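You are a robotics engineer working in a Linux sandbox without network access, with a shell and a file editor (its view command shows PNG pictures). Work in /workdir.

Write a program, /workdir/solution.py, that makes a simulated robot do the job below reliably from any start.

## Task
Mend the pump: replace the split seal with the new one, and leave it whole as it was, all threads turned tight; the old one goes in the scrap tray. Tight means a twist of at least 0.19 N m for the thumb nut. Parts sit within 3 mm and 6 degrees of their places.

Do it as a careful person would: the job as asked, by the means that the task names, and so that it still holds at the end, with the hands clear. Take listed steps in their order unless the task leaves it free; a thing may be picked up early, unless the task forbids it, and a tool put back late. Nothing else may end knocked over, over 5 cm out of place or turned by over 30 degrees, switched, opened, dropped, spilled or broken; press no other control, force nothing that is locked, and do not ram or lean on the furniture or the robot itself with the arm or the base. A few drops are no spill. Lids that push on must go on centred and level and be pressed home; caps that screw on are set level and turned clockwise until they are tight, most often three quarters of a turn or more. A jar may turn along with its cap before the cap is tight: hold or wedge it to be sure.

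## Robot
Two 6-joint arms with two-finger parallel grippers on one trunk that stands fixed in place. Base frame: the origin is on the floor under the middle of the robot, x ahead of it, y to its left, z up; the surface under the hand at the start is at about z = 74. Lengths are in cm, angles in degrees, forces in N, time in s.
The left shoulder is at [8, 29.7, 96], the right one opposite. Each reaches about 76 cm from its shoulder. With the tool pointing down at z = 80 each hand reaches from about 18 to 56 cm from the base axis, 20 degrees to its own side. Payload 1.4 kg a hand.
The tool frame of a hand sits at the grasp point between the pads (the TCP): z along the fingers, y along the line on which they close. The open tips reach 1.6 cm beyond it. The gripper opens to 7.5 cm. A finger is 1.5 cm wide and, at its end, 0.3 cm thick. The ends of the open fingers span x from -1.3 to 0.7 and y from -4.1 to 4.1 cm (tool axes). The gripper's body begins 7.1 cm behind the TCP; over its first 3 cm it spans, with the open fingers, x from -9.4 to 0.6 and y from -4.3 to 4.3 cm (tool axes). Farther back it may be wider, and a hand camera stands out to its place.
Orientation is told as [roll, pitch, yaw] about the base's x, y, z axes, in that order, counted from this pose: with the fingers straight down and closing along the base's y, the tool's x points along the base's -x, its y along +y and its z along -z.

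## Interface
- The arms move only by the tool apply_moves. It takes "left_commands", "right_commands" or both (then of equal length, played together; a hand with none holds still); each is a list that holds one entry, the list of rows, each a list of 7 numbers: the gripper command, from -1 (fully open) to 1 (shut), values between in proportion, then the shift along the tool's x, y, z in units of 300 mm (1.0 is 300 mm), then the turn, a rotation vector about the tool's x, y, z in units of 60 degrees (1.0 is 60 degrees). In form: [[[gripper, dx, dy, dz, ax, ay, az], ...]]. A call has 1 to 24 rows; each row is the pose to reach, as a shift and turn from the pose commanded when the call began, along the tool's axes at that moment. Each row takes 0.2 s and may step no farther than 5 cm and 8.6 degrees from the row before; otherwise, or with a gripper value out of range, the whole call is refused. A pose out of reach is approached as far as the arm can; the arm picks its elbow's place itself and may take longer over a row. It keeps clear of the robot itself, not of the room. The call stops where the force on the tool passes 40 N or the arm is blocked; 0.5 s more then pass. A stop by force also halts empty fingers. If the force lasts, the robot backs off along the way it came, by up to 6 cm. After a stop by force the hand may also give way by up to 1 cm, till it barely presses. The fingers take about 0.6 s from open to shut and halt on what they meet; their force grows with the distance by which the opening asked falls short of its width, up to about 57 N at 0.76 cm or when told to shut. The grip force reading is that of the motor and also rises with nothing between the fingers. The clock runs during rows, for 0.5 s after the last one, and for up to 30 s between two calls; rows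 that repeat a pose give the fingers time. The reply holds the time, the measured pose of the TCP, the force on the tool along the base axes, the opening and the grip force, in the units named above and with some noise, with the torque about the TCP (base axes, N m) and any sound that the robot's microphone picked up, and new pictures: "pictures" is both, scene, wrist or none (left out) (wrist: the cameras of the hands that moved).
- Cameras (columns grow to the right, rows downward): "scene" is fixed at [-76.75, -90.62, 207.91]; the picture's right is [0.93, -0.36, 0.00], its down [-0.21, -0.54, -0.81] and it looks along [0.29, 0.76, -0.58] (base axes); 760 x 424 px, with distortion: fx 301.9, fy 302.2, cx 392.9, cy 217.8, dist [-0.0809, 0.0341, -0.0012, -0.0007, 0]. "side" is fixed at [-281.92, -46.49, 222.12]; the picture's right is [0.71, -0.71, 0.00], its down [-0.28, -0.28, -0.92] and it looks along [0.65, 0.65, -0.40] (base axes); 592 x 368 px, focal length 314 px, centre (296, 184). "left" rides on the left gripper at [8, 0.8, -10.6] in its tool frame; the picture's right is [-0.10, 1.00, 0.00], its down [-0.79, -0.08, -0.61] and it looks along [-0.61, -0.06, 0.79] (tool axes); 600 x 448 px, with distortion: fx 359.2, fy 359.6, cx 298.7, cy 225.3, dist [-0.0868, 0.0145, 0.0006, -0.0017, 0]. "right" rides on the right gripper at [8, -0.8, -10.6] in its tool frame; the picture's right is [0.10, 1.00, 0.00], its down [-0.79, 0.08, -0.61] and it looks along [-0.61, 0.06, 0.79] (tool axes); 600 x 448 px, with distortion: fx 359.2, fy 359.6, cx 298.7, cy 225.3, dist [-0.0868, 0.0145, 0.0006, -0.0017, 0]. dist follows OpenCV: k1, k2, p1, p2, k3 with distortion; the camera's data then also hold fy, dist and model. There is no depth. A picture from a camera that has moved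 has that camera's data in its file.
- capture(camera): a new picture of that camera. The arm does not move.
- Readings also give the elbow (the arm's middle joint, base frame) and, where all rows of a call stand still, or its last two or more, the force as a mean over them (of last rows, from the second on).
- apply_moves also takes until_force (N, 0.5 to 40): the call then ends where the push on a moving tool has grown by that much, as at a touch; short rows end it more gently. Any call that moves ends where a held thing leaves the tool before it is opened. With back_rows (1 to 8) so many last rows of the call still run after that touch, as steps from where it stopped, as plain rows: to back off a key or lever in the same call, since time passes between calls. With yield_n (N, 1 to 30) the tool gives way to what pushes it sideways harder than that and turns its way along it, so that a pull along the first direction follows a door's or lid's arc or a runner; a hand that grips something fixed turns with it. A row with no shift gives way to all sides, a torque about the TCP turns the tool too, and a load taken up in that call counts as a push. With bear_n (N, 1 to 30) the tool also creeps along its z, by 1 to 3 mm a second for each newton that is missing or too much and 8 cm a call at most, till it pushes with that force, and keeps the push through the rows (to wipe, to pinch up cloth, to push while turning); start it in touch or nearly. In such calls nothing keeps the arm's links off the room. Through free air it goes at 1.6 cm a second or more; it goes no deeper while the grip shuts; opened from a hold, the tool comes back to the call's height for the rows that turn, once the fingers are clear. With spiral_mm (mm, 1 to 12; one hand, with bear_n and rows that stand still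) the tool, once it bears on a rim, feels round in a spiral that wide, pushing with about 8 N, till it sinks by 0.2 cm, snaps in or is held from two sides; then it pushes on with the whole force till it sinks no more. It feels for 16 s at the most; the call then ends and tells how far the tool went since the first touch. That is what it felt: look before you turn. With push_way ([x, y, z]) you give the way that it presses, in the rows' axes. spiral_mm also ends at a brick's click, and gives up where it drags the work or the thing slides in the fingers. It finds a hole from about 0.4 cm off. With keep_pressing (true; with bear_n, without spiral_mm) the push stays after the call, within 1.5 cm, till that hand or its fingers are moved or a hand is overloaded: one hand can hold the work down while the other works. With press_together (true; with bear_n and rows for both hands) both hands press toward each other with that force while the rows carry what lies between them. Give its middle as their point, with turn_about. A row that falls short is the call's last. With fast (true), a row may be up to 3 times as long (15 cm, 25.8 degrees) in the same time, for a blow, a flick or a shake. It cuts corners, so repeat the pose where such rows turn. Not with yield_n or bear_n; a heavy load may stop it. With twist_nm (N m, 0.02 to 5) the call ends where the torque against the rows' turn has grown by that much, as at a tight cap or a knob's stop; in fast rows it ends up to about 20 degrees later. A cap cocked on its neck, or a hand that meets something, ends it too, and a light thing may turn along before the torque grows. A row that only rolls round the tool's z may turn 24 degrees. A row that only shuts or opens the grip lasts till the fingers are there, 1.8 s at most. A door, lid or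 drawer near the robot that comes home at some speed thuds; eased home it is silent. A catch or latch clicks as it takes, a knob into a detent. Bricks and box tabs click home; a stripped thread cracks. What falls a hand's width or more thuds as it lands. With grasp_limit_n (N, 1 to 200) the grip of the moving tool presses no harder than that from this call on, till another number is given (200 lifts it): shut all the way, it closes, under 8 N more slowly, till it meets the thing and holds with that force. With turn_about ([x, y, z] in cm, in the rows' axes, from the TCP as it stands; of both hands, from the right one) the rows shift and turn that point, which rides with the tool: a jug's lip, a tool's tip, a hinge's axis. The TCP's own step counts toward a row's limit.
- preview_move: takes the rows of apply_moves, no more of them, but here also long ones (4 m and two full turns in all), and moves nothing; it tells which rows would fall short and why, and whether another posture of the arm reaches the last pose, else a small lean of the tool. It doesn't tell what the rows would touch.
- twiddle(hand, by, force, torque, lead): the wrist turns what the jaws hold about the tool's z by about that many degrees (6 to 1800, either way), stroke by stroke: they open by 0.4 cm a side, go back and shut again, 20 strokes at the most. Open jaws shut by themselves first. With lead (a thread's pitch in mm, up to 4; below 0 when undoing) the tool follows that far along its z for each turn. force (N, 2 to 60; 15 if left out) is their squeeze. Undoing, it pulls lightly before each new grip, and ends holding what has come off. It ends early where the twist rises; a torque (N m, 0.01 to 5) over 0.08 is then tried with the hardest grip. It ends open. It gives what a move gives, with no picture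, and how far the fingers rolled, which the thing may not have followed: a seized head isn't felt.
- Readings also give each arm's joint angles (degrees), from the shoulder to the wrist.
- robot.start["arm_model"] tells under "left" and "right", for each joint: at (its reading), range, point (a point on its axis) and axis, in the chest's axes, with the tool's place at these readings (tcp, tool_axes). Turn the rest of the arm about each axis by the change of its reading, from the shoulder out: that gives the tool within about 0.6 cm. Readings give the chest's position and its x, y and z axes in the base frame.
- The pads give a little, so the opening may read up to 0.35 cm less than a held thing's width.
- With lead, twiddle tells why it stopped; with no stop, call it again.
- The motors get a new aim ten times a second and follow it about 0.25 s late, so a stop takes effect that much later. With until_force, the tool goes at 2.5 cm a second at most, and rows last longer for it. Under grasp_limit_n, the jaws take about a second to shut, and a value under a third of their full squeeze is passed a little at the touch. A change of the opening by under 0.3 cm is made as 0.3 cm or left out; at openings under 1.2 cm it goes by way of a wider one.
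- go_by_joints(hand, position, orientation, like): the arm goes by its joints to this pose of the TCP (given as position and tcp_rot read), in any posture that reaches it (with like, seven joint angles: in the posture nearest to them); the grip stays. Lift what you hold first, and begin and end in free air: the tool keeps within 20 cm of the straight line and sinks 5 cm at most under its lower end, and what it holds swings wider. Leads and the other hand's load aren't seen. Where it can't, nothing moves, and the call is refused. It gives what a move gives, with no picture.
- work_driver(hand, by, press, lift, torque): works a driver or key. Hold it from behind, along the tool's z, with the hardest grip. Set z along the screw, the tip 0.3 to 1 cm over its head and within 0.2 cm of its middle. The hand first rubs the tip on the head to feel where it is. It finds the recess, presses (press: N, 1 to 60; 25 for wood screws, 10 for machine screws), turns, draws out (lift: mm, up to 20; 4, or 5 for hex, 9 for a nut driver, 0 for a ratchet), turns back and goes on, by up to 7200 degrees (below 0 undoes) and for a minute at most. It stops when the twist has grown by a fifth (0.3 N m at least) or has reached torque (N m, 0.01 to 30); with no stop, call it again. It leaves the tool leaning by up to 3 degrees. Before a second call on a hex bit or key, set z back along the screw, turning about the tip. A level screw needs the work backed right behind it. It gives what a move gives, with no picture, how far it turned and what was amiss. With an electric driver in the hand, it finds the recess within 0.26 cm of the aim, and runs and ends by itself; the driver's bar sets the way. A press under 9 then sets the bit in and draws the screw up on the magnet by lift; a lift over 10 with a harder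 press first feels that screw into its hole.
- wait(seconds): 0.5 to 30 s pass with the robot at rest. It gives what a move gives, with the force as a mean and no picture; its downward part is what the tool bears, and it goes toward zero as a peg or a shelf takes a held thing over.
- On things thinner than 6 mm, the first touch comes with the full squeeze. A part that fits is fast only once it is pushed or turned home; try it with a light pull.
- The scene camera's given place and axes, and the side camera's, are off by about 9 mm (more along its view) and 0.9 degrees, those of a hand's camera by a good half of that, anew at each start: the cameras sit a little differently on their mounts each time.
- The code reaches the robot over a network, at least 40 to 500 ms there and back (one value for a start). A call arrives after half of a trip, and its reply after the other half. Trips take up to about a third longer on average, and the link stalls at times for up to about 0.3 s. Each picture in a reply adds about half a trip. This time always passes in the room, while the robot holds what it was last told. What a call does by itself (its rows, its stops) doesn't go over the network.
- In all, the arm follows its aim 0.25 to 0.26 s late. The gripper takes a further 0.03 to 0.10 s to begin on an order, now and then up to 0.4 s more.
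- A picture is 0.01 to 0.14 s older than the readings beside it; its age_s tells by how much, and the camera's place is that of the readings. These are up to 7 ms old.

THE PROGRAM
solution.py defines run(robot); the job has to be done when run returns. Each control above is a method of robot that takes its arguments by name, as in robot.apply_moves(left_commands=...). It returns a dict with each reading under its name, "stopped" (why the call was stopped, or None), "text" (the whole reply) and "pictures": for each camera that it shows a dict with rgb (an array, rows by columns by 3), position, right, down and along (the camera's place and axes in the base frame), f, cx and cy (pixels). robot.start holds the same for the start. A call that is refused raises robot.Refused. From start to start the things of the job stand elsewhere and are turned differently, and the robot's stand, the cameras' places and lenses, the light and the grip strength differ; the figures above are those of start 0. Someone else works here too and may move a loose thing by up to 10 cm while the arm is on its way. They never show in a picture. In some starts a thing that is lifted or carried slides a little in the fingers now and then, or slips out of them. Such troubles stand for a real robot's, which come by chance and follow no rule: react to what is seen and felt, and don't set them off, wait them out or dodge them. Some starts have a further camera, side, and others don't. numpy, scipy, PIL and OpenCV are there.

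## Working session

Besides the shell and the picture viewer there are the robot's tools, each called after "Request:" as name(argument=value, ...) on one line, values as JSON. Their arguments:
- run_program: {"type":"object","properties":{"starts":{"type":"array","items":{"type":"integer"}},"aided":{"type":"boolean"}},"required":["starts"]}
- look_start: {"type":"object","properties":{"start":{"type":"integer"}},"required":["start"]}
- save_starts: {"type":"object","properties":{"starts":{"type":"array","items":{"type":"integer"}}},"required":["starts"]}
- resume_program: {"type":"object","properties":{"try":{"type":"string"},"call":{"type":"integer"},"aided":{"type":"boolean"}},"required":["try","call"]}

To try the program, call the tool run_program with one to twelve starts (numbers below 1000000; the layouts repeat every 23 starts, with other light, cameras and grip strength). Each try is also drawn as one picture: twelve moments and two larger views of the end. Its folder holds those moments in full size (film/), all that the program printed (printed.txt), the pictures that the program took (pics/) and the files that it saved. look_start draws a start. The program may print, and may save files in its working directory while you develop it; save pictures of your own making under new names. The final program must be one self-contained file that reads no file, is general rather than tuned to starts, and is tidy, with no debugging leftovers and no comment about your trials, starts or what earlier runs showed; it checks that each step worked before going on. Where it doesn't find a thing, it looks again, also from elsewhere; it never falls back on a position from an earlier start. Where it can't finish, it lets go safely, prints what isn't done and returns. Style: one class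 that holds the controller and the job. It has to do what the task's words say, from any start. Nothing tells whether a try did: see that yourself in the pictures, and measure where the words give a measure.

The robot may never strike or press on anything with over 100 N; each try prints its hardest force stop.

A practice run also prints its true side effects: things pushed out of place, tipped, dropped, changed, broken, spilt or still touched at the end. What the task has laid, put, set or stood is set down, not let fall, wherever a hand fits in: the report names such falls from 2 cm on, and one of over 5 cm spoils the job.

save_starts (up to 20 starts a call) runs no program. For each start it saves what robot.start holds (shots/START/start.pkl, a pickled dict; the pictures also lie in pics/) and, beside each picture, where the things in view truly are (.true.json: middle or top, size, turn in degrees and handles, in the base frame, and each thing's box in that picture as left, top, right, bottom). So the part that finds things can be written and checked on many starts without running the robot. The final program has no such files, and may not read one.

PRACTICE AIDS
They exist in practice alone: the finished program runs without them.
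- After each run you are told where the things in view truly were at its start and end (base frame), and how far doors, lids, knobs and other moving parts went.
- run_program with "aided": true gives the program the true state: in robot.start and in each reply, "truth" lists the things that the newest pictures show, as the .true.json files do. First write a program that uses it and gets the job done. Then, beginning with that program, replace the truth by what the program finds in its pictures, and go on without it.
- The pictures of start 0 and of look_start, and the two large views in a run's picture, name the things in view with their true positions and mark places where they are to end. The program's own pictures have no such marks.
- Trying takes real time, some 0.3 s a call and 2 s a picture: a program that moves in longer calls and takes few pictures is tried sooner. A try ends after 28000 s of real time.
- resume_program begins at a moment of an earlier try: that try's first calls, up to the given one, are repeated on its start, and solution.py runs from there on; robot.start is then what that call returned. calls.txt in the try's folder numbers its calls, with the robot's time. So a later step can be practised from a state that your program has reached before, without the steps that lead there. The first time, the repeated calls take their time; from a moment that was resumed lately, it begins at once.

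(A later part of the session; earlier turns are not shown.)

Request:
run_program(starts=[50,69,78,83,86,93,94,95,99,102,107,110])

```text
start 50: the program ran to its end; ended at 959 s after 538 calls; force stops 0; side effects: none; picture: runs/076_start50/film.png
truly, at the start (base frame, cm): new seal middle [55.3, 11.9, 75.3], turned -96.0 degrees; pump cylinder middle [44.0, 16.0, 82.2], turned -90.0 degrees; pump piston middle [44.0, 16.0, 85.0], turned -90.0 degrees; stroke spacer middle [44.0, 16.0, 82.2], turned -90.0 degrees; guide bush middle [44.0, 16.0, 86.0], turned -90.0 degrees; pump yoke middle [44.0, 16.0, 86.9], turned -90.0 degrees; thumb nut middle [44.0, 20.5, 88.2], turned -90.0 degrees; thumb nut middle [44.0, 11.5, 88.2], turned -90.0 degrees; split seal middle [44.0, 16.0, 78.5], turned -90.0 degrees; scrap tray top [53.0, -10.5, 75.2], turned -90.0 degrees; orange cloth middle [39.4, -32.3, 76.5], its own corners [[48.0, -29.8, 74.5], [46.2, -36.8, 74.5], [42.8, -36.5, 75.0], [33.3, -24.0, 74.5]], 26% lying open; cloth tray middle [41.0, -32.5, 75.2], turned -90.0 degrees; scrap tray middle [53.0, -10.5, 76.2], turned -90.0 degrees; valve block middle [44.0, 16.0, 81.8], turned -90.0 degrees; service board middle [44.0, 16.0, 74.4], turned -90.0 degrees; mailer leaflet middle [55.8, -31.1, 53.3], turned 0.0 degrees
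truly, at the end (base frame, cm): new seal middle [44.0, 16.1, 78.5], turned 134.0 degrees; pump cylinder middle [43.9, 16.0, 82.2], turned -90.0 degrees; pump piston middle [43.9, 16.0, 85.0], turned -90.0 degrees; stroke spacer middle [43.9, 16.0, 82.2], turned -90.0 degrees; guide bush middle [43.9, 16.0, 86.0], turned -90.0 degrees; pump yoke middle [43.9, 16.0, 86.9], turned -90.0 degrees; thumb nut middle [44.0, 20.5, 88.2], turned -121.0 degrees; thumb nut middle [44.0, 11.5, 88.2], turned -93.0 degrees; split seal middle [53.8, -10.3, 75.7], turned 13.0 degrees; scrap tray top [53.6, -10.3, 75.2], turned -90.0 degrees; orange cloth middle [39.4, -32.3, 76.5], its own corners [[48.0, -29.8, 74.5], [46.2, -36.8, 74.5], [42.8, -36.5, 75.0], [33.3, -24.0, 74.5]], 26% lying open; cloth tray middle [41.0, -32.5, 75.2], turned -90.0 degrees; valve block middle [44.0, 16.0, 81.8], turned -90.0 degrees; service board middle [44.0, 16.0, 74.4], turned -90.0 degrees; scrap tray middle [53.6, -10.3, 76.2], turned -90.0 degrees
Setback: the old seal slipped out of the fingers.
The pump is mended, and the old seal lies in the scrap tray.

start 69: the program ran to its end; ended at 1016 s after 540 calls; force stops 0; side effects: none; picture: runs/076_start69/film.png
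truly, at the start (base frame, cm): new seal middle [52.9, 2.8, 75.3], turned 132.0 degrees; pump cylinder middle [49.0, 16.0, 82.2], turned -90.0 degrees; pump piston middle [49.0, 16.0, 85.0], turned -90.0 degrees; stroke spacer middle [49.0, 16.0, 82.2], turned -90.0 degrees; guide bush middle [49.0, 16.0, 86.0], turned -90.0 degrees; pump yoke middle [49.0, 16.0, 86.9], turned -90.0 degrees; thumb nut middle [49.0, 20.5, 88.2], turned -90.0 degrees; split seal middle [49.0, 16.0, 78.5], turned -90.0 degrees; scrap tray top [58.0, -10.5, 75.2], turned -90.0 degrees; orange cloth middle [44.4, -32.3, 76.5], its own corners [[53.0, -29.8, 74.5], [51.2, -36.8, 74.5], [47.8, -36.5, 75.0], [38.3, -24.0, 74.5]], 26% lying open; cloth tray middle [46.0, -32.5, 75.2], turned -90.0 degrees; scrap tray middle [58.0, -10.5, 76.2], turned -90.0 degrees; valve block middle [49.0, 16.0, 81.8], turned -90.0 degrees; service board middle [49.0, 16.0, 74.4], turned -90.0 degrees
truly, at the end (base frame, cm): new seal middle [48.9, 16.1, 78.5], turned 75.0 degrees; pump cylinder middle [49.0, 16.1, 82.2], turned -90.0 degrees; pump piston middle [48.9, 16.1, 85.0], turned -90.0 degrees; stroke spacer middle [49.0, 16.1, 82.2], turned -90.0 degrees; guide bush middle [49.0, 16.1, 86.0], turned -92.0 degrees; pump yoke middle [49.0, 16.1, 86.9], turned -91.0 degrees; thumb nut middle [49.1, 20.6, 88.2], turned 127.0 degrees; thumb nut middle [48.9, 11.6, 88.2], turned -156.0 degrees; scrap tray top [58.4, -10.9, 75.2], turned -90.0 degrees; orange cloth middle [44.4, -32.3, 76.5], its own corners [[53.0, -29.8, 74.5], [51.2, -36.8, 74.5], [47.8, -36.5, 75.0], [38.3, -24.0, 74.5]], 26% lying open; cloth tray middle [46.0, -32.5, 75.2], turned -90.0 degrees; valve block middle [49.0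, 16.1, 81.8], turned -91.0 degrees; service board middle [49.0, 16.0, 74.4], turned -90.0 degrees
The pump is mended, and the old seal lies in the scrap tray.

start 78: the program ran to its end; ended at 970 s after 537 calls; force stops 0; side effects: none; picture: runs/076_start78/film.png
truly, at the start (base frame, cm): new seal middle [49.7, -13.9, 75.3], turned 113.0 degrees; pump cylinder middle [44.0, 1.0, 82.2], turned -90.0 degrees; pump piston middle [44.0, 1.0, 85.0], turned -90.0 degrees; stroke spacer middle [44.0, 1.0, 82.2], turned -90.0 degrees; guide bush middle [44.0, 1.0, 86.0], turned -90.0 degrees; pump yoke middle [44.0, 1.0, 86.9], turned -90.0 degrees; thumb nut middle [44.0, 5.5, 88.2], turned -90.0 degrees; thumb nut middle [44.0, -3.5, 88.2], turned -90.0 degrees; split seal middle [44.0, 1.0, 78.5], turned -90.0 degrees; scrap tray top [53.0, -25.5, 75.2], turned -90.0 degrees; valve block middle [44.0, 1.0, 81.8], turned -90.0 degrees; service board middle [44.0, 1.0, 74.4], turned -90.0 degrees; scrap tray middle [53.0, -25.5, 76.2], turned -90.0 degrees; orange cloth middle [39.4, -47.4, 76.5], its own corners [[48.0, -44.8, 74.5], [46.2, -51.8, 74.5], [42.8, -51.5, 75.0], [33.3, -39.0, 74.5]], 26% lying open; cloth tray middle [41.0, -47.5, 75.2], turned -90.0 degrees
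truly, at the end (base frame, cm): new seal middle [44.0, 1.0, 78.5], turned 82.0 degrees; pump cylinder middle [44.0, 1.0, 82.2], turned -91.0 degrees; pump piston middle [44.0, 1.0, 85.0], turned -91.0 degrees; stroke spacer middle [44.0, 1.0, 82.2], turned -91.0 degrees; guide bush middle [44.0, 1.0, 86.0], turned -92.0 degrees; pump yoke middle [44.1, 1.0, 86.9], turned -90.0 degrees; thumb nut middle [44.0, 5.5, 88.2], turned 166.0 degrees; thumb nut middle [44.0, -3.5, 88.2], turned -141.0 degrees; split seal middle [53.1, -25.9, 75.7], turned -8.0 degrees; scrap tray top [53.4, -25.5, 75.2], turned -90.0 degrees; orange cloth middle [39.4, -47.4, 76.5], its own corners [[48.0, -44.8, 74.5], [46.2, -51.8, 74.5], [42.8, -51.5, 75.0], [33.3, -39.0, 74.5]], 26% lying open; cloth tray middle [41.0, -47.5, 75.2], turned -90.0 degrees; scrap tray middle [53.4, -25.5, 76.2], turned -90.0 degrees
truly, parts that move: pink mailer front wall turns from 90 (shut) to 0 (open) degrees: 0 at the start, 0 to 0 on the way, 0 at the end
The pump is mended, and the old seal lies in the scrap tray.

start 83: the program ran to its end; ended at 1009 s after 570 calls; force stops 0; side effects: none; picture: runs/076_start83/film.png
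truly, at the start (base frame, cm): new seal middle [54.2, 19.4, 75.3], turned -24.0 degrees; pump cylinder middle [44.0, 21.0, 82.2], turned -90.0 degrees; pump piston middle [44.0, 21.0, 85.0], turned -90.0 degrees; stroke spacer middle [44.0, 21.0, 82.2], turned -90.0 degrees; guide bush middle [44.0, 21.0, 86.0], turned -90.0 degrees; pump yoke middle [44.0, 21.0, 86.9], turned -90.0 degrees; thumb nut middle [44.0, 25.5, 88.2], turned -90.0 degrees; thumb nut middle [44.0, 16.5, 88.2], turned -90.0 degrees; split seal middle [44.0, 21.0, 78.5], turned -90.0 degrees; scrap tray top [53.0, -5.5, 75.2], turned -90.0 degrees; orange cloth middle [39.4, -27.3, 76.5], its own corners [[48.0, -24.8, 74.5], [46.2, -31.8, 74.5], [42.8, -31.5, 75.0], [33.3, -19.0, 74.5]], 26% lying open; cloth tray middle [41.0, -27.5, 75.2], turned -90.0 degrees; valve block middle [44.0, 21.0, 81.8], turned -90.0 degrees; scrap tray middle [53.0, -5.5, 76.2], turned -90.0 degrees; service board middle [44.0, 21.0, 74.4], turned -90.0 degrees; mailer leaflet middle [55.8, -26.1, 53.3], turned 0.0 degrees
truly, at the end (base frame, cm): new seal middle [43.7, 21.0, 78.5], turned 72.0 degrees; pump cylinder middle [43.7, 21.0, 82.2], turned -91.0 degrees; pump piston middle [43.7, 21.0, 85.0], turned -91.0 degrees; stroke spacer middle [43.7, 21.0, 82.2], turned -91.0 degrees; guide bush middle [43.7, 21.0, 86.0], turned -91.0 degrees; pump yoke middle [43.7, 21.0, 86.9], turned -93.0 degrees; thumb nut middle [44.0, 25.5, 88.2], turned 120.0 degrees; thumb nut middle [43.6, 16.5, 88.2], turned 165.0 degrees; split seal middle [54.0, -5.5, 75.7], turned -14.0 degrees; scrap tray top [53.3, -5.8, 75.2], turned -90.0 degrees; orange cloth middle [39.4, -27.3, 76.5], its own corners [[48.0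, -24.8, 74.5], [46.2, -31.8, 74.5], [42.8, -31.5, 75.0], [33.3, -19.0, 74.5]], 26% lying open; cloth tray middle [41.0, -27.5, 75.2], turned -90.0 degrees; valve block middle [43.8, 21.0, 81.8], turned -92.0 degrees; service board middle [44.0, 21.0, 74.4], turned -90.0 degrees
truly, parts that move: pink mailer back wall turns from 90 (shut) to 0 (open) degrees: -0 at the start, -0 to -0 on the way, -0 at the end
Setback: the new seal has shifted in the fingers.
Setback: the new seal has shifted in the fingers.
Setback: the new seal slipped out of the fingers.
The pump is mended, and the old seal lies in the scrap tray.

start 86: the program ran to its end; ended at 1333 s after 684 calls; force stops 1, the hardest at 42 N; side effects: none; picture: runs/076_start86/film.png
truly, at the start (base frame, cm): new seal middle [47.8, -4.9, 75.3], turned 38.0 degrees; pump cylinder middle [39.0, 6.0, 82.2], turned -90.0 degrees; pump piston middle [39.0, 6.0, 85.0], turned -90.0 degrees; stroke spacer middle [39.0, 6.0, 82.2], turned -90.0 degrees; guide bush middle [39.0, 6.0, 86.0], turned -90.0 degrees; pump yoke middle [39.0, 6.0, 86.9], turned -90.0 degrees; thumb nut middle [39.0, 10.5, 88.2], turned -90.0 degrees; thumb nut middle [39.0, 1.5, 88.2], turned -90.0 degrees; split seal middle [39.0, 6.0, 78.5], turned -90.0 degrees; scrap tray top [48.0, -20.5, 75.2], turned -90.0 degrees; valve block middle [39.0, 6.0, 81.8], turned -90.0 degrees; service board middle [39.0, 6.0, 74.4], turned -90.0 degrees; scrap tray middle [48.0, -20.5, 76.2], turned -90.0 degrees; pump leaflet middle [65.9, 7.4, 87.3], turned -90.0 degrees; orange cloth middle [34.4, -42.3, 76.5], its own corners [[43.0, -39.8, 74.5], [41.2, -46.8, 74.5], [37.8, -46.5, 75.0], [28.3, -34.0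, 74.5]], 26% lying open; cloth tray middle [36.0, -42.5, 75.2], turned -90.0 degrees
truly, at the end (base frame, cm): new seal middle [38.9, 6.0, 78.5], turned 33.0 degrees; pump cylinder middle [39.0, 6.0, 82.2], turned -88.0 degrees; pump piston middle [39.0, 6.1, 85.0], turned -88.0 degrees; stroke spacer middle [38.9, 6.1, 82.2], turned -88.0 degrees; guide bush middle [38.9, 6.0, 86.0], turned -87.0 degrees; pump yoke middle [39.0, 6.0, 86.9], turned -90.0 degrees; thumb nut middle [39.0, 10.5, 88.2], turned 129.0 degrees; thumb nut middle [39.0, 1.5, 88.2], turned 101.0 degrees; split seal middle [49.1, -20.6, 75.7], turned 8.0 degrees; scrap tray top [48.9, -20.6, 75.2], turned -90.0 degrees; orange cloth middle [34.4, -42.3, 76.5], its own corners [[43.0, -39.8, 74.5], [41.2, -46.8, 74.5], [37.8, -46.5, 75.0], [28.3, -34.0, 74.5]], 26% lying open; cloth tray middle [36.0, -42.5, 75.2], turned -90.0 degrees; scrap tray middle [48.9, -20.6, 76.2], turned -90.0 degrees; valve block middle [39.0, 6.0, 81.8], turned -90.0 degrees; service board middle [39.0, 6.0, 74.4], turned -90.0 degrees
Setback: stopped in row 5 (left hand): the force on the tool passed its limit at 42 N (the readings are from after the stop); the commanded pose is now the measured one.
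Setback: the cylinder slipped out of the fingers.
Setback: the right nut is not where it was.
The pump is mended, and the old seal lies in the scrap tray.

start 93: the program ran to its end; ended at 990 s after 537 calls; force stops 0; side effects: none; picture: runs/076_start93/film.png
truly, at the start (base frame, cm): new seal middle [44.6, -1.6, 75.3], turned 174.0 degrees; pump cylinder middle [39.0, 11.0, 82.2], turned -90.0 degrees; pump piston middle [39.0, 11.0, 85.0], turned -90.0 degrees; stroke spacer middle [39.0, 11.0, 82.2], turned -90.0 degrees; guide bush middle [39.0, 11.0, 86.0], turned -90.0 degrees; pump yoke middle [39.0, 11.0, 86.9], turned -90.0 degrees; thumb nut middle [39.0, 15.5, 88.2], turned -90.0 degrees; thumb nut middle [39.0, 6.5, 88.2], turned -90.0 degrees; split seal middle [39.0, 11.0, 78.5], turned -90.0 degrees; scrap tray top [48.0, -15.5, 75.2], turned -90.0 degrees; valve block middle [39.0, 11.0, 81.8], turned -90.0 degrees; service board middle [39.0, 11.0, 74.4], turned -90.0 degrees; scrap tray middle [48.0, -15.5, 76.2], turned -90.0 degrees; orange cloth middle [34.4, -37.3, 76.5], its own corners [[43.0, -34.8, 74.5], [41.2, -41.8, 74.5], [37.8, -41.5, 75.0], [28.3, -29.0, 74.5]], 26% lying open; cloth tray middle [36.0, -37.5, 75.2], turned -90.0 degrees; pump leaflet middle [65.0, 10.0, 87.3], turned -90.0 degrees
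truly, at the end (base frame, cm): new seal middle [38.9, 11.0, 78.5], turned 107.0 degrees; pump cylinder middle [39.0, 11.0, 82.2], turned -90.0 degrees; pump piston middle [38.9, 11.0, 85.0], turned -91.0 degrees; stroke spacer middle [38.9, 11.0, 82.2], turned -91.0 degrees; guide bush middle [39.0, 11.0, 86.0], turned -83.0 degrees; pump yoke middle [39.0, 11.0, 86.9], turned -90.0 degrees; thumb nut middle [39.0, 15.5, 88.2], turned 158.0 degrees; thumb nut middle [39.0, 6.5, 88.2], turned -83.0 degrees; split seal middle [48.7, -15.4, 75.7], turned 29.0 degrees; scrap tray top [48.2, -15.4, 75.2], turned -90.0 degrees; orange cloth middle [34.4, -37.3, 76.5], its own corners [[43.0, -34.8, 74.5], [41.2, -41.8, 74.5], [37.8, -41.5, 75.0], [28.3, -29.0, 74.5]], 26% lying open; cloth tray middle [36.0, -37.5, 75.2], turned -90.0 degrees; valve block middle [39.0, 11.0, 81.8], turned -90.0 degrees; service board middle [39.0, 11.0, 74.4], turned -90.0 degrees; scrap tray middle [48.2, -15.4, 76.2], turned -90.0 degrees
Setback: the yoke was not gripped.
Setback: the yoke slipped out of the fingers.
The pump is mended, and the old seal lies in the scrap tray.

start 94: the program ran to its end; ended at 997 s after 540 calls; force stops 0; side effects: none; picture: runs/076_start94/film.png
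truly, at the start (base frame, cm): new seal middle [54.8, -2.0, 75.3], turned -26.0 degrees; pump cylinder middle [49.0, 11.0, 82.2], turned -90.0 degrees; pump piston middle [49.0, 11.0, 85.0], turned -90.0 degrees; stroke spacer middle [49.0, 11.0, 82.2], turned -90.0 degrees; guide bush middle [49.0, 11.0, 86.0], turned -90.0 degrees; pump yoke middle [49.0, 11.0, 86.9], turned -90.0 degrees; thumb nut middle [49.0, 15.5, 88.2], turned -90.0 degrees; thumb nut middle [49.0, 6.5, 88.2], turned -90.0 degrees; split seal middle [49.0, 11.0, 78.5], turned -90.0 degrees; scrap tray top [58.0, -15.5, 75.2], turned -90.0 degrees; valve block middle [49.0, 11.0, 81.8], turned -90.0 degrees; service board middle [49.0, 11.0, 74.4], turned -90.0 degrees; scrap tray middle [58.0, -15.5, 76.2], turned -90.0 degrees; orange cloth middle [44.4, -37.4, 76.5], its own corners [[53.0, -34.8, 74.5], [51.2, -41.8, 74.5], [47.8, -41.5, 75.0], [38.3, -29.0, 74.5]], 26% lying open
truly, at the end (base frame, cm): new seal middle [49.0, 11.1, 78.5], turned -38.0 degrees; pump cylinder middle [49.0, 11.0, 82.2], turned -90.0 degrees; pump piston middle [49.0, 11.0, 85.0], turned -90.0 degrees; stroke spacer middle [49.0, 11.0, 82.2], turned -90.0 degrees; guide bush middle [49.0, 11.0, 86.0], turned -90.0 degrees; pump yoke middle [49.0, 11.0, 86.9], turned -91.0 degrees; thumb nut middle [49.0, 15.5, 88.2], turned -155.0 degrees; thumb nut middle [49.0, 6.5, 88.2], turned -140.0 degrees; split seal middle [59.1, -15.5, 75.7], turned -67.0 degrees; scrap tray top [58.6, -16.0, 75.2], turned -90.0 degrees; orange cloth middle [44.4, -37.4, 76.5], its own corners [[53.0, -34.8, 74.5], [51.2, -41.8, 74.5], [47.8, -41.5, 75.0], [38.3, -29.0, 74.5]], 26% lying open; cloth tray middle [46.0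, -37.5, 75.2], turned -90.0 degrees; valve block middle [49.0, 11.0, 81.8], turned -90.0 degrees; service board middle [49.0, 11.0, 74.4], turned -90.0 degrees
Setback: the left nut is not where it was.
The pump is mended, and the old seal lies in the scrap tray.

start 95: the program ran to its end; ended at 1243 s after 630 calls; force stops 0; side effects: none; picture: runs/076_start95/film.png
truly, at the start (base frame, cm): new seal middle [52.9, -3.1, 75.3], turned -5.0 degrees; pump cylinder middle [44.0, 1.0, 82.2], turned -90.0 degrees; pump piston middle [44.0, 1.0, 85.0], turned -90.0 degrees; stroke spacer middle [44.0, 1.0, 82.2], turned -90.0 degrees; guide bush middle [44.0, 1.0, 86.0], turned -90.0 degrees; pump yoke middle [44.0, 1.0, 86.9], turned -90.0 degrees; thumb nut middle [44.0, 5.5, 88.2], turned -90.0 degrees; thumb nut middle [44.0, -3.5, 88.2], turned -90.0 degrees; split seal middle [44.0, 1.0, 78.5], turned -90.0 degrees; scrap tray top [53.0, -25.5, 75.2], turned -90.0 degrees; valve block middle [44.0, 1.0, 81.8], turned -90.0 degrees; service board middle [44.0, 1.0, 74.4], turned -90.0 degrees; scrap tray middle [53.0, -25.5, 76.2], turned -90.0 degrees; orange cloth middle [39.4, -47.4, 76.5], its own corners [[48.0, -44.8, 74.5], [46.2, -51.8, 74.5], [42.8, -51.5, 75.0], [33.3, -39.0, 74.5]], 26% lying open; cloth tray middle [41.0, -47.5, 75.2], turned -90.0 degrees
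truly, at the end (base frame, cm): new seal middle [43.6, 1.2, 78.5], turned -75.0 degrees; pump cylinder middle [43.6, 1.2, 82.2], turned -91.0 degrees; pump piston middle [43.6, 1.2, 85.0], turned -91.0 degrees; stroke spacer middle [43.5, 1.2, 82.2], turned -91.0 degrees; guide bush middle [43.6, 1.2, 86.0], turned -90.0 degrees; pump yoke middle [43.6, 1.2, 86.9], turned -87.0 degrees; thumb nut middle [43.4, 5.7, 88.2], turned 136.0 degrees; thumb nut middle [43.9, -3.3, 88.2], turned -107.0 degrees; split seal middle [54.0, -25.7, 75.7], turned -27.0 degrees; scrap tray top [53.4, -25.5, 75.2], turned -90.0 degrees; orange cloth middle [39.4, -47.4, 76.5], its own corners [[48.0, -44.8, 74.5], [46.2, -51.8, 74.5], [42.8, -51.5, 75.0], [33.3, -39.0, 74.5]], 26% lying open; cloth tray middle [41.0, -47.5, 75.2], turned -90.0 degrees; scrap tray middle [53.4, -25.5, 76.2], turned -90.0 degrees
truly, parts that move: pink mailer front wall turns from 90 (shut) to 0 (open) degrees: 0 at the start, 0 to 0 on the way, 0 at the end; pink mailer right front ear turns from 90 (shut) to 0 (open) degrees: -0 at the start, -0 to -0 on the way, -0 at the end
Setback: the old seal slipped out of the fingers.
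The pump is mended, and the old seal lies in the scrap tray.

start 99: the program ran to its end; ended at 1240 s after 560 calls; force stops 0; side effects: none; picture: runs/076_start99/film.png
truly, at the start (base frame, cm): new seal middle [46.4, -9.7, 75.3], turned -166.0 degrees; pump cylinder middle [49.0, 6.0, 82.2], turned -90.0 degrees; pump piston middle [49.0, 6.0, 85.0], turned -90.0 degrees; stroke spacer middle [49.0, 6.0, 82.2], turned -90.0 degrees; guide bush middle [49.0, 6.0, 86.0], turned -90.0 degrees; pump yoke middle [49.0, 6.0, 86.9], turned -90.0 degrees; thumb nut middle [49.0, 10.5, 88.2], turned -90.0 degrees; thumb nut middle [49.0, 1.5, 88.2], turned -90.0 degrees; split seal middle [49.0, 6.0, 78.5], turned -90.0 degrees; scrap tray top [58.0, -20.5, 75.2], turned -90.0 degrees; valve block middle [49.0, 6.0, 81.8], turned -90.0 degrees; service board middle [49.0, 6.0, 74.4], turned -90.0 degrees; scrap tray middle [58.0, -20.5, 76.2], turned -90.0 degrees; orange cloth middle [44.4, -42.4, 76.5], its own corners [[53.0, -39.8, 74.5], [51.2, -46.8, 74.5], [47.8, -46.5, 75.0], [38.3, -34.0, 74.5]], 26% lying open; cloth tray middle [46.0, -42.5, 75.2], turned -90.0 degrees
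truly, at the end (base frame, cm): new seal middle [48.9, 6.1, 78.5], turned -168.0 degrees; pump cylinder middle [48.9, 6.0, 82.2], turned -90.0 degrees; pump piston middle [48.9, 6.0, 85.0], turned -90.0 degrees; stroke spacer middle [48.9, 6.1, 82.2], turned -90.0 degrees; guide bush middle [48.9, 6.0, 86.0], turned -90.0 degrees; pump yoke middle [48.9, 6.0, 86.9], turned -90.0 degrees; thumb nut middle [49.0, 10.5, 88.2], turned -150.0 degrees; thumb nut middle [49.0, 1.5, 88.2], turned -35.0 degrees; split seal middle [59.0, -20.9, 75.7], turned -73.0 degrees; scrap tray top [58.5, -21.1, 75.2], turned -90.0 degrees; orange cloth middle [44.4, -42.4, 76.5], its own corners [[53.0, -39.8, 74.5], [51.2, -46.8, 74.5], [47.8, -46.5, 75.0], [38.3, -34.0, 74.5]], 26% lying open; cloth tray middle [46.0, -42.5, 75.2], turned -90.0 degrees; scrap tray middle [58.5, -21.1, 76.2], turned -90.0 degrees; valve block middle [49.0, 6.0, 81.8], turned -90.0 degrees
truly, parts that move: pink mailer left lid wing turns from 90 (shut) to 0 (open) degrees: 0 at the start, 0 to 0 on the way, 0 at the end; pink mailer right lid wing turns from 90 (shut) to 0 (open) degrees: 0 at the start, 0 to 0 on the way, 0 at the end; pink mailer lid turns from 90 (shut) to 0 (open) degrees: -0 at the start, -0 to -0 on the way, -0 at the end
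The pump is mended, and the old seal lies in the scrap tray.

start 102: the program ran to its end; ended at 1141 s after 530 calls; force stops 0; side effects: none; picture: runs/076_start102/film.png
truly, at the start (base frame, cm): new seal middle [58.9, 8.7, 75.3], turned 143.0 degrees; pump cylinder middle [49.0, 21.0, 82.2], turned -90.0 degrees; pump piston middle [49.0, 21.0, 85.0], turned -90.0 degrees; stroke spacer middle [49.0, 21.0, 82.2], turned -90.0 degrees; guide bush middle [49.0, 21.0, 86.0], turned -90.0 degrees; pump yoke middle [49.0, 21.0, 86.9], turned -90.0 degrees; thumb nut middle [49.0, 25.5, 88.2], turned -90.0 degrees; thumb nut middle [49.0, 16.5, 88.2], turned -90.0 degrees; split seal middle [49.0, 21.0, 78.5], turned -90.0 degrees; scrap tray top [58.0, -5.5, 75.2], turned -90.0 degrees; orange cloth middle [44.4, -27.3, 76.5], its own corners [[53.0, -24.8, 74.5], [51.2, -31.8, 74.5], [47.8, -31.5, 75.0], [38.3, -19.0, 74.5]], 26% lying open; cloth tray middle [46.0, -27.5, 75.2], turned -90.0 degrees; valve block middle [49.0, 21.0, 81.8], turned -90.0 degrees; service board middle [49.0, 21.0, 74.4], turned -90.0 degrees; scrap tray middle [58.0, -5.5, 76.2], turned -90.0 degrees
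truly, at the end (base frame, cm): new seal middle [48.8, 21.0, 78.5], turned -37.0 degrees; pump cylinder middle [48.8, 21.0, 82.2], turned -93.0 degrees; pump piston middle [48.8, 21.0, 85.0], turned -93.0 degrees; stroke spacer middle [48.8, 21.0, 82.2], turned -93.0 degrees; guide bush middle [48.8, 21.0, 86.0], turned -94.0 degrees; pump yoke middle [48.8, 21.0, 86.9], turned -93.0 degrees; thumb nut middle [49.0, 25.5, 88.2], turned -130.0 degrees; thumb nut middle [48.6, 16.5, 88.2], turned 34.0 degrees; split seal middle [58.8, -5.3, 75.7], turned -55.0 degrees; scrap tray top [58.1, -5.5, 75.2], turned -90.0 degrees; orange cloth middle [44.4, -27.3, 76.5], its own corners [[53.0, -24.8, 74.5], [51.2, -31.8, 74.5], [47.8, -31.5, 75.0], [38.3, -19.0, 74.5]], 26% lying open; cloth tray middle [46.0, -27.5, 75.2], turned -90.0 degrees; valve block middle [48.8, 21.0, 81.8], turned -93.0 degrees; service board middle [49.0, 21.0, 74.4], turned -90.0 degrees
The pump is mended, and the old seal lies in the scrap tray.

start 107: the program ran to its end; ended at 990 s after 524 calls; force stops 0; side effects: none; picture: runs/076_start107/film.png
truly, at the start (base frame, cm): new seal middle [39.0, -10.1, 75.3], turned -165.0 degrees; pump cylinder middle [39.0, 6.0, 82.2], turned -90.0 degrees; pump piston middle [39.0, 6.0, 85.0], turned -90.0 degrees; stroke spacer middle [39.0, 6.0, 82.2], turned -90.0 degrees; guide bush middle [39.0, 6.0, 86.0], turned -90.0 degrees; pump yoke middle [39.0, 6.0, 86.9], turned -90.0 degrees; thumb nut middle [39.0, 10.5, 88.2], turned -90.0 degrees; thumb nut middle [39.0, 1.5, 88.2], turned -90.0 degrees; split seal middle [39.0, 6.0, 78.5], turned -90.0 degrees; scrap tray top [48.0, -20.5, 75.2], turned -90.0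 degrees; valve block middle [39.0, 6.0, 81.8], turned -90.0 degrees; service board middle [39.0, 6.0, 74.4], turned -90.0 degrees; scrap tray middle [48.0, -20.5, 76.2], turned -90.0 degrees; pump leaflet middle [65.7, 4.1, 87.3], turned -90.0 degrees; orange cloth middle [34.4, -42.3, 76.5], its own corners [[43.0, -39.8, 74.5], [41.2, -46.8, 74.5], [37.8, -46.5, 75.0], [28.3, -34.0, 74.5]], 26% lying open; cloth tray middle [36.0, -42.5, 75.2], turned -90.0 degrees
truly, at the end (base frame, cm): new seal middle [39.1, 6.1, 78.5], turned 155.0 degrees; pump cylinder middle [39.1, 6.1, 82.2], turned -91.0 degrees; pump piston middle [39.1, 6.1, 85.0], turned -91.0 degrees; stroke spacer middle [39.1, 6.1, 82.2], turned -91.0 degrees; guide bush middle [39.1, 6.1, 86.0], turned -92.0 degrees; pump yoke middle [39.1, 6.1, 86.9], turned -90.0 degrees; thumb nut middle [39.1, 10.5, 88.2], turned 8.0 degrees; thumb nut middle [39.1, 1.5, 88.2], turned -96.0 degrees; split seal middle [48.5, -20.5, 75.7], turned -155.0 degrees; scrap tray top [48.3, -20.5, 75.2], turned -90.0 degrees; orange cloth middle [34.4, -42.3, 76.5], its own corners [[43.0, -39.8, 74.5], [41.2, -46.8, 74.5], [37.8, -46.5, 75.0], [28.3, -34.0, 74.5]], 26% lying open; cloth tray middle [36.0, -42.5, 75.2], turned -90.0 degrees; scrap tray middle [48.3, -20.5, 76.2], turned -90.0 degrees; valve block middle [39.1, 6.0, 81.8], turned -90.0 degrees; service board middle [39.0, 6.0, 74.4], turned -90.0 degrees
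The pump is mended, and the old seal lies in the scrap tray.

start 110: the program ran to its end; ended at 871 s after 512 calls; force stops 0; side effects: none; picture: runs/076_start110/film.png
truly, at the start (base frame, cm): new seal middle [41.3, -2.2, 75.3], turned -2.0 degrees; pump cylinder middle [44.0, 11.0, 82.2], turned -90.0 degrees; pump piston middle [44.0, 11.0, 85.0], turned -90.0 degrees; stroke spacer middle [44.0, 11.0, 82.2], turned -90.0 degrees; guide bush middle [44.0, 11.0, 86.0], turned -90.0 degrees; pump yoke middle [44.0, 11.0, 86.9], turned -90.0 degrees; thumb nut middle [44.0, 15.5, 88.2], turned -90.0 degrees; split seal middle [44.0, 11.0, 78.5], turned -90.0 degrees; scrap tray top [53.0, -15.5, 75.2], turned -90.0 degrees; valve block middle [44.0, 11.0, 81.8], turned -90.0 degrees; service board middle [44.0, 11.0, 74.4], turned -90.0 degrees; scrap tray middle [53.0, -15.5, 76.2], turned -90.0 degrees; orange cloth middle [39.4, -37.4, 76.5], its own corners [[48.0, -34.8, 74.5], [46.2, -41.8, 74.5], [42.8, -41.5, 75.0], [33.3, -29.0, 74.5]], 26% lying open; cloth tray middle [41.0, -37.5, 75.2], turned -90.0 degrees
truly, at the end (base frame, cm): new seal middle [44.0, 11.1, 78.5], turned -19.0 degrees; pump cylinder middle [44.0, 11.1, 82.2], turned -90.0 degrees; pump piston middle [44.0, 11.1, 85.0], turned -90.0 degrees; stroke spacer middle [44.0, 11.1, 82.2], turned -90.0 degrees; guide bush middle [44.0, 11.0, 86.0], turned -91.0 degrees; pump yoke middle [44.0, 11.0, 86.9], turned -91.0 degrees; thumb nut middle [44.1, 15.5, 88.2], turned 143.0 degrees; thumb nut middle [44.0, 6.5, 88.2], turned -38.0 degrees; split seal middle [53.9, -15.4, 75.7], turned -87.0 degrees; scrap tray top [53.4, -15.5, 75.2], turned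 -89.0 degrees; orange cloth middle [39.4, -37.4, 76.5], its own corners [[48.0, -34.8, 74.5], [46.2, -41.8, 74.5], [42.8, -41.5, 75.0], [33.3, -29.0, 74.5]], 26% lying open; cloth tray middle [41.0, -37.5, 75.2], turned -90.0 degrees; valve block middle [44.0, 11.0, 81.8], turned -90.0 degrees; service board middle [44.0, 11.0, 74.4], turned -90.0 degrees; scrap tray middle [53.4, -15.5, 76.2], turned -89.0 degrees
truly, parts that move: pink mailer right outer wall turns from 90 (shut) to 0 (open) degrees: -0 at the start, -0 to -0 on the way, -0 at the end; pink mailer left inner wall turns from 90 (shut) to 0 (open) degrees: 0 at the start, 0 to 0 on the way, 0 at the end
The pump is mended, and the old seal lies in the scrap tray.
```

```bash
cd /workdir && cmp solution.py dev/final_b.py && echo same; ls runs/076_start69/pics | grep png | tail -3; ls runs/076_start86; grep -n -i "force\|stopped" runs/076_start86/calls.txt | head -3 | cut -c1-200; sed -n 1,3p runs/076_start86/calls.txt | cut -c1-160
python3 - <<'EOF'
import cv2,glob,numpy as np
fs=sorted(glob.glob('/workdir/runs/076_start69/pics/*.png'))[-3:]
cv2.imwrite('/workdir/pics/s69_end.png',np.hstack([cv2.imread(f)[::-1,::-1] for f in fs]))
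EOF
```

```text
same
586_right.png
587_right.png
593_right.png
calls.txt
film
film.png
pics
printed.txt
solution.py
1 3.1 s apply_moves
2 5.8 s apply_moves
3 6.0 s capture
```

View /workdir/pics/s69_end.png

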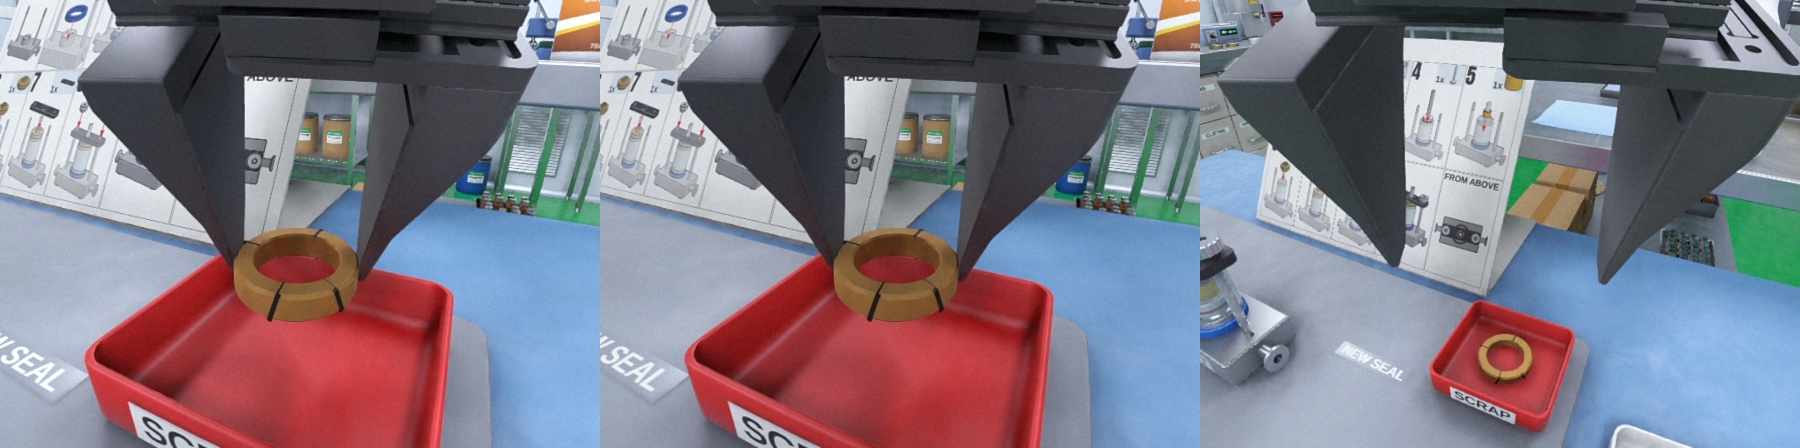

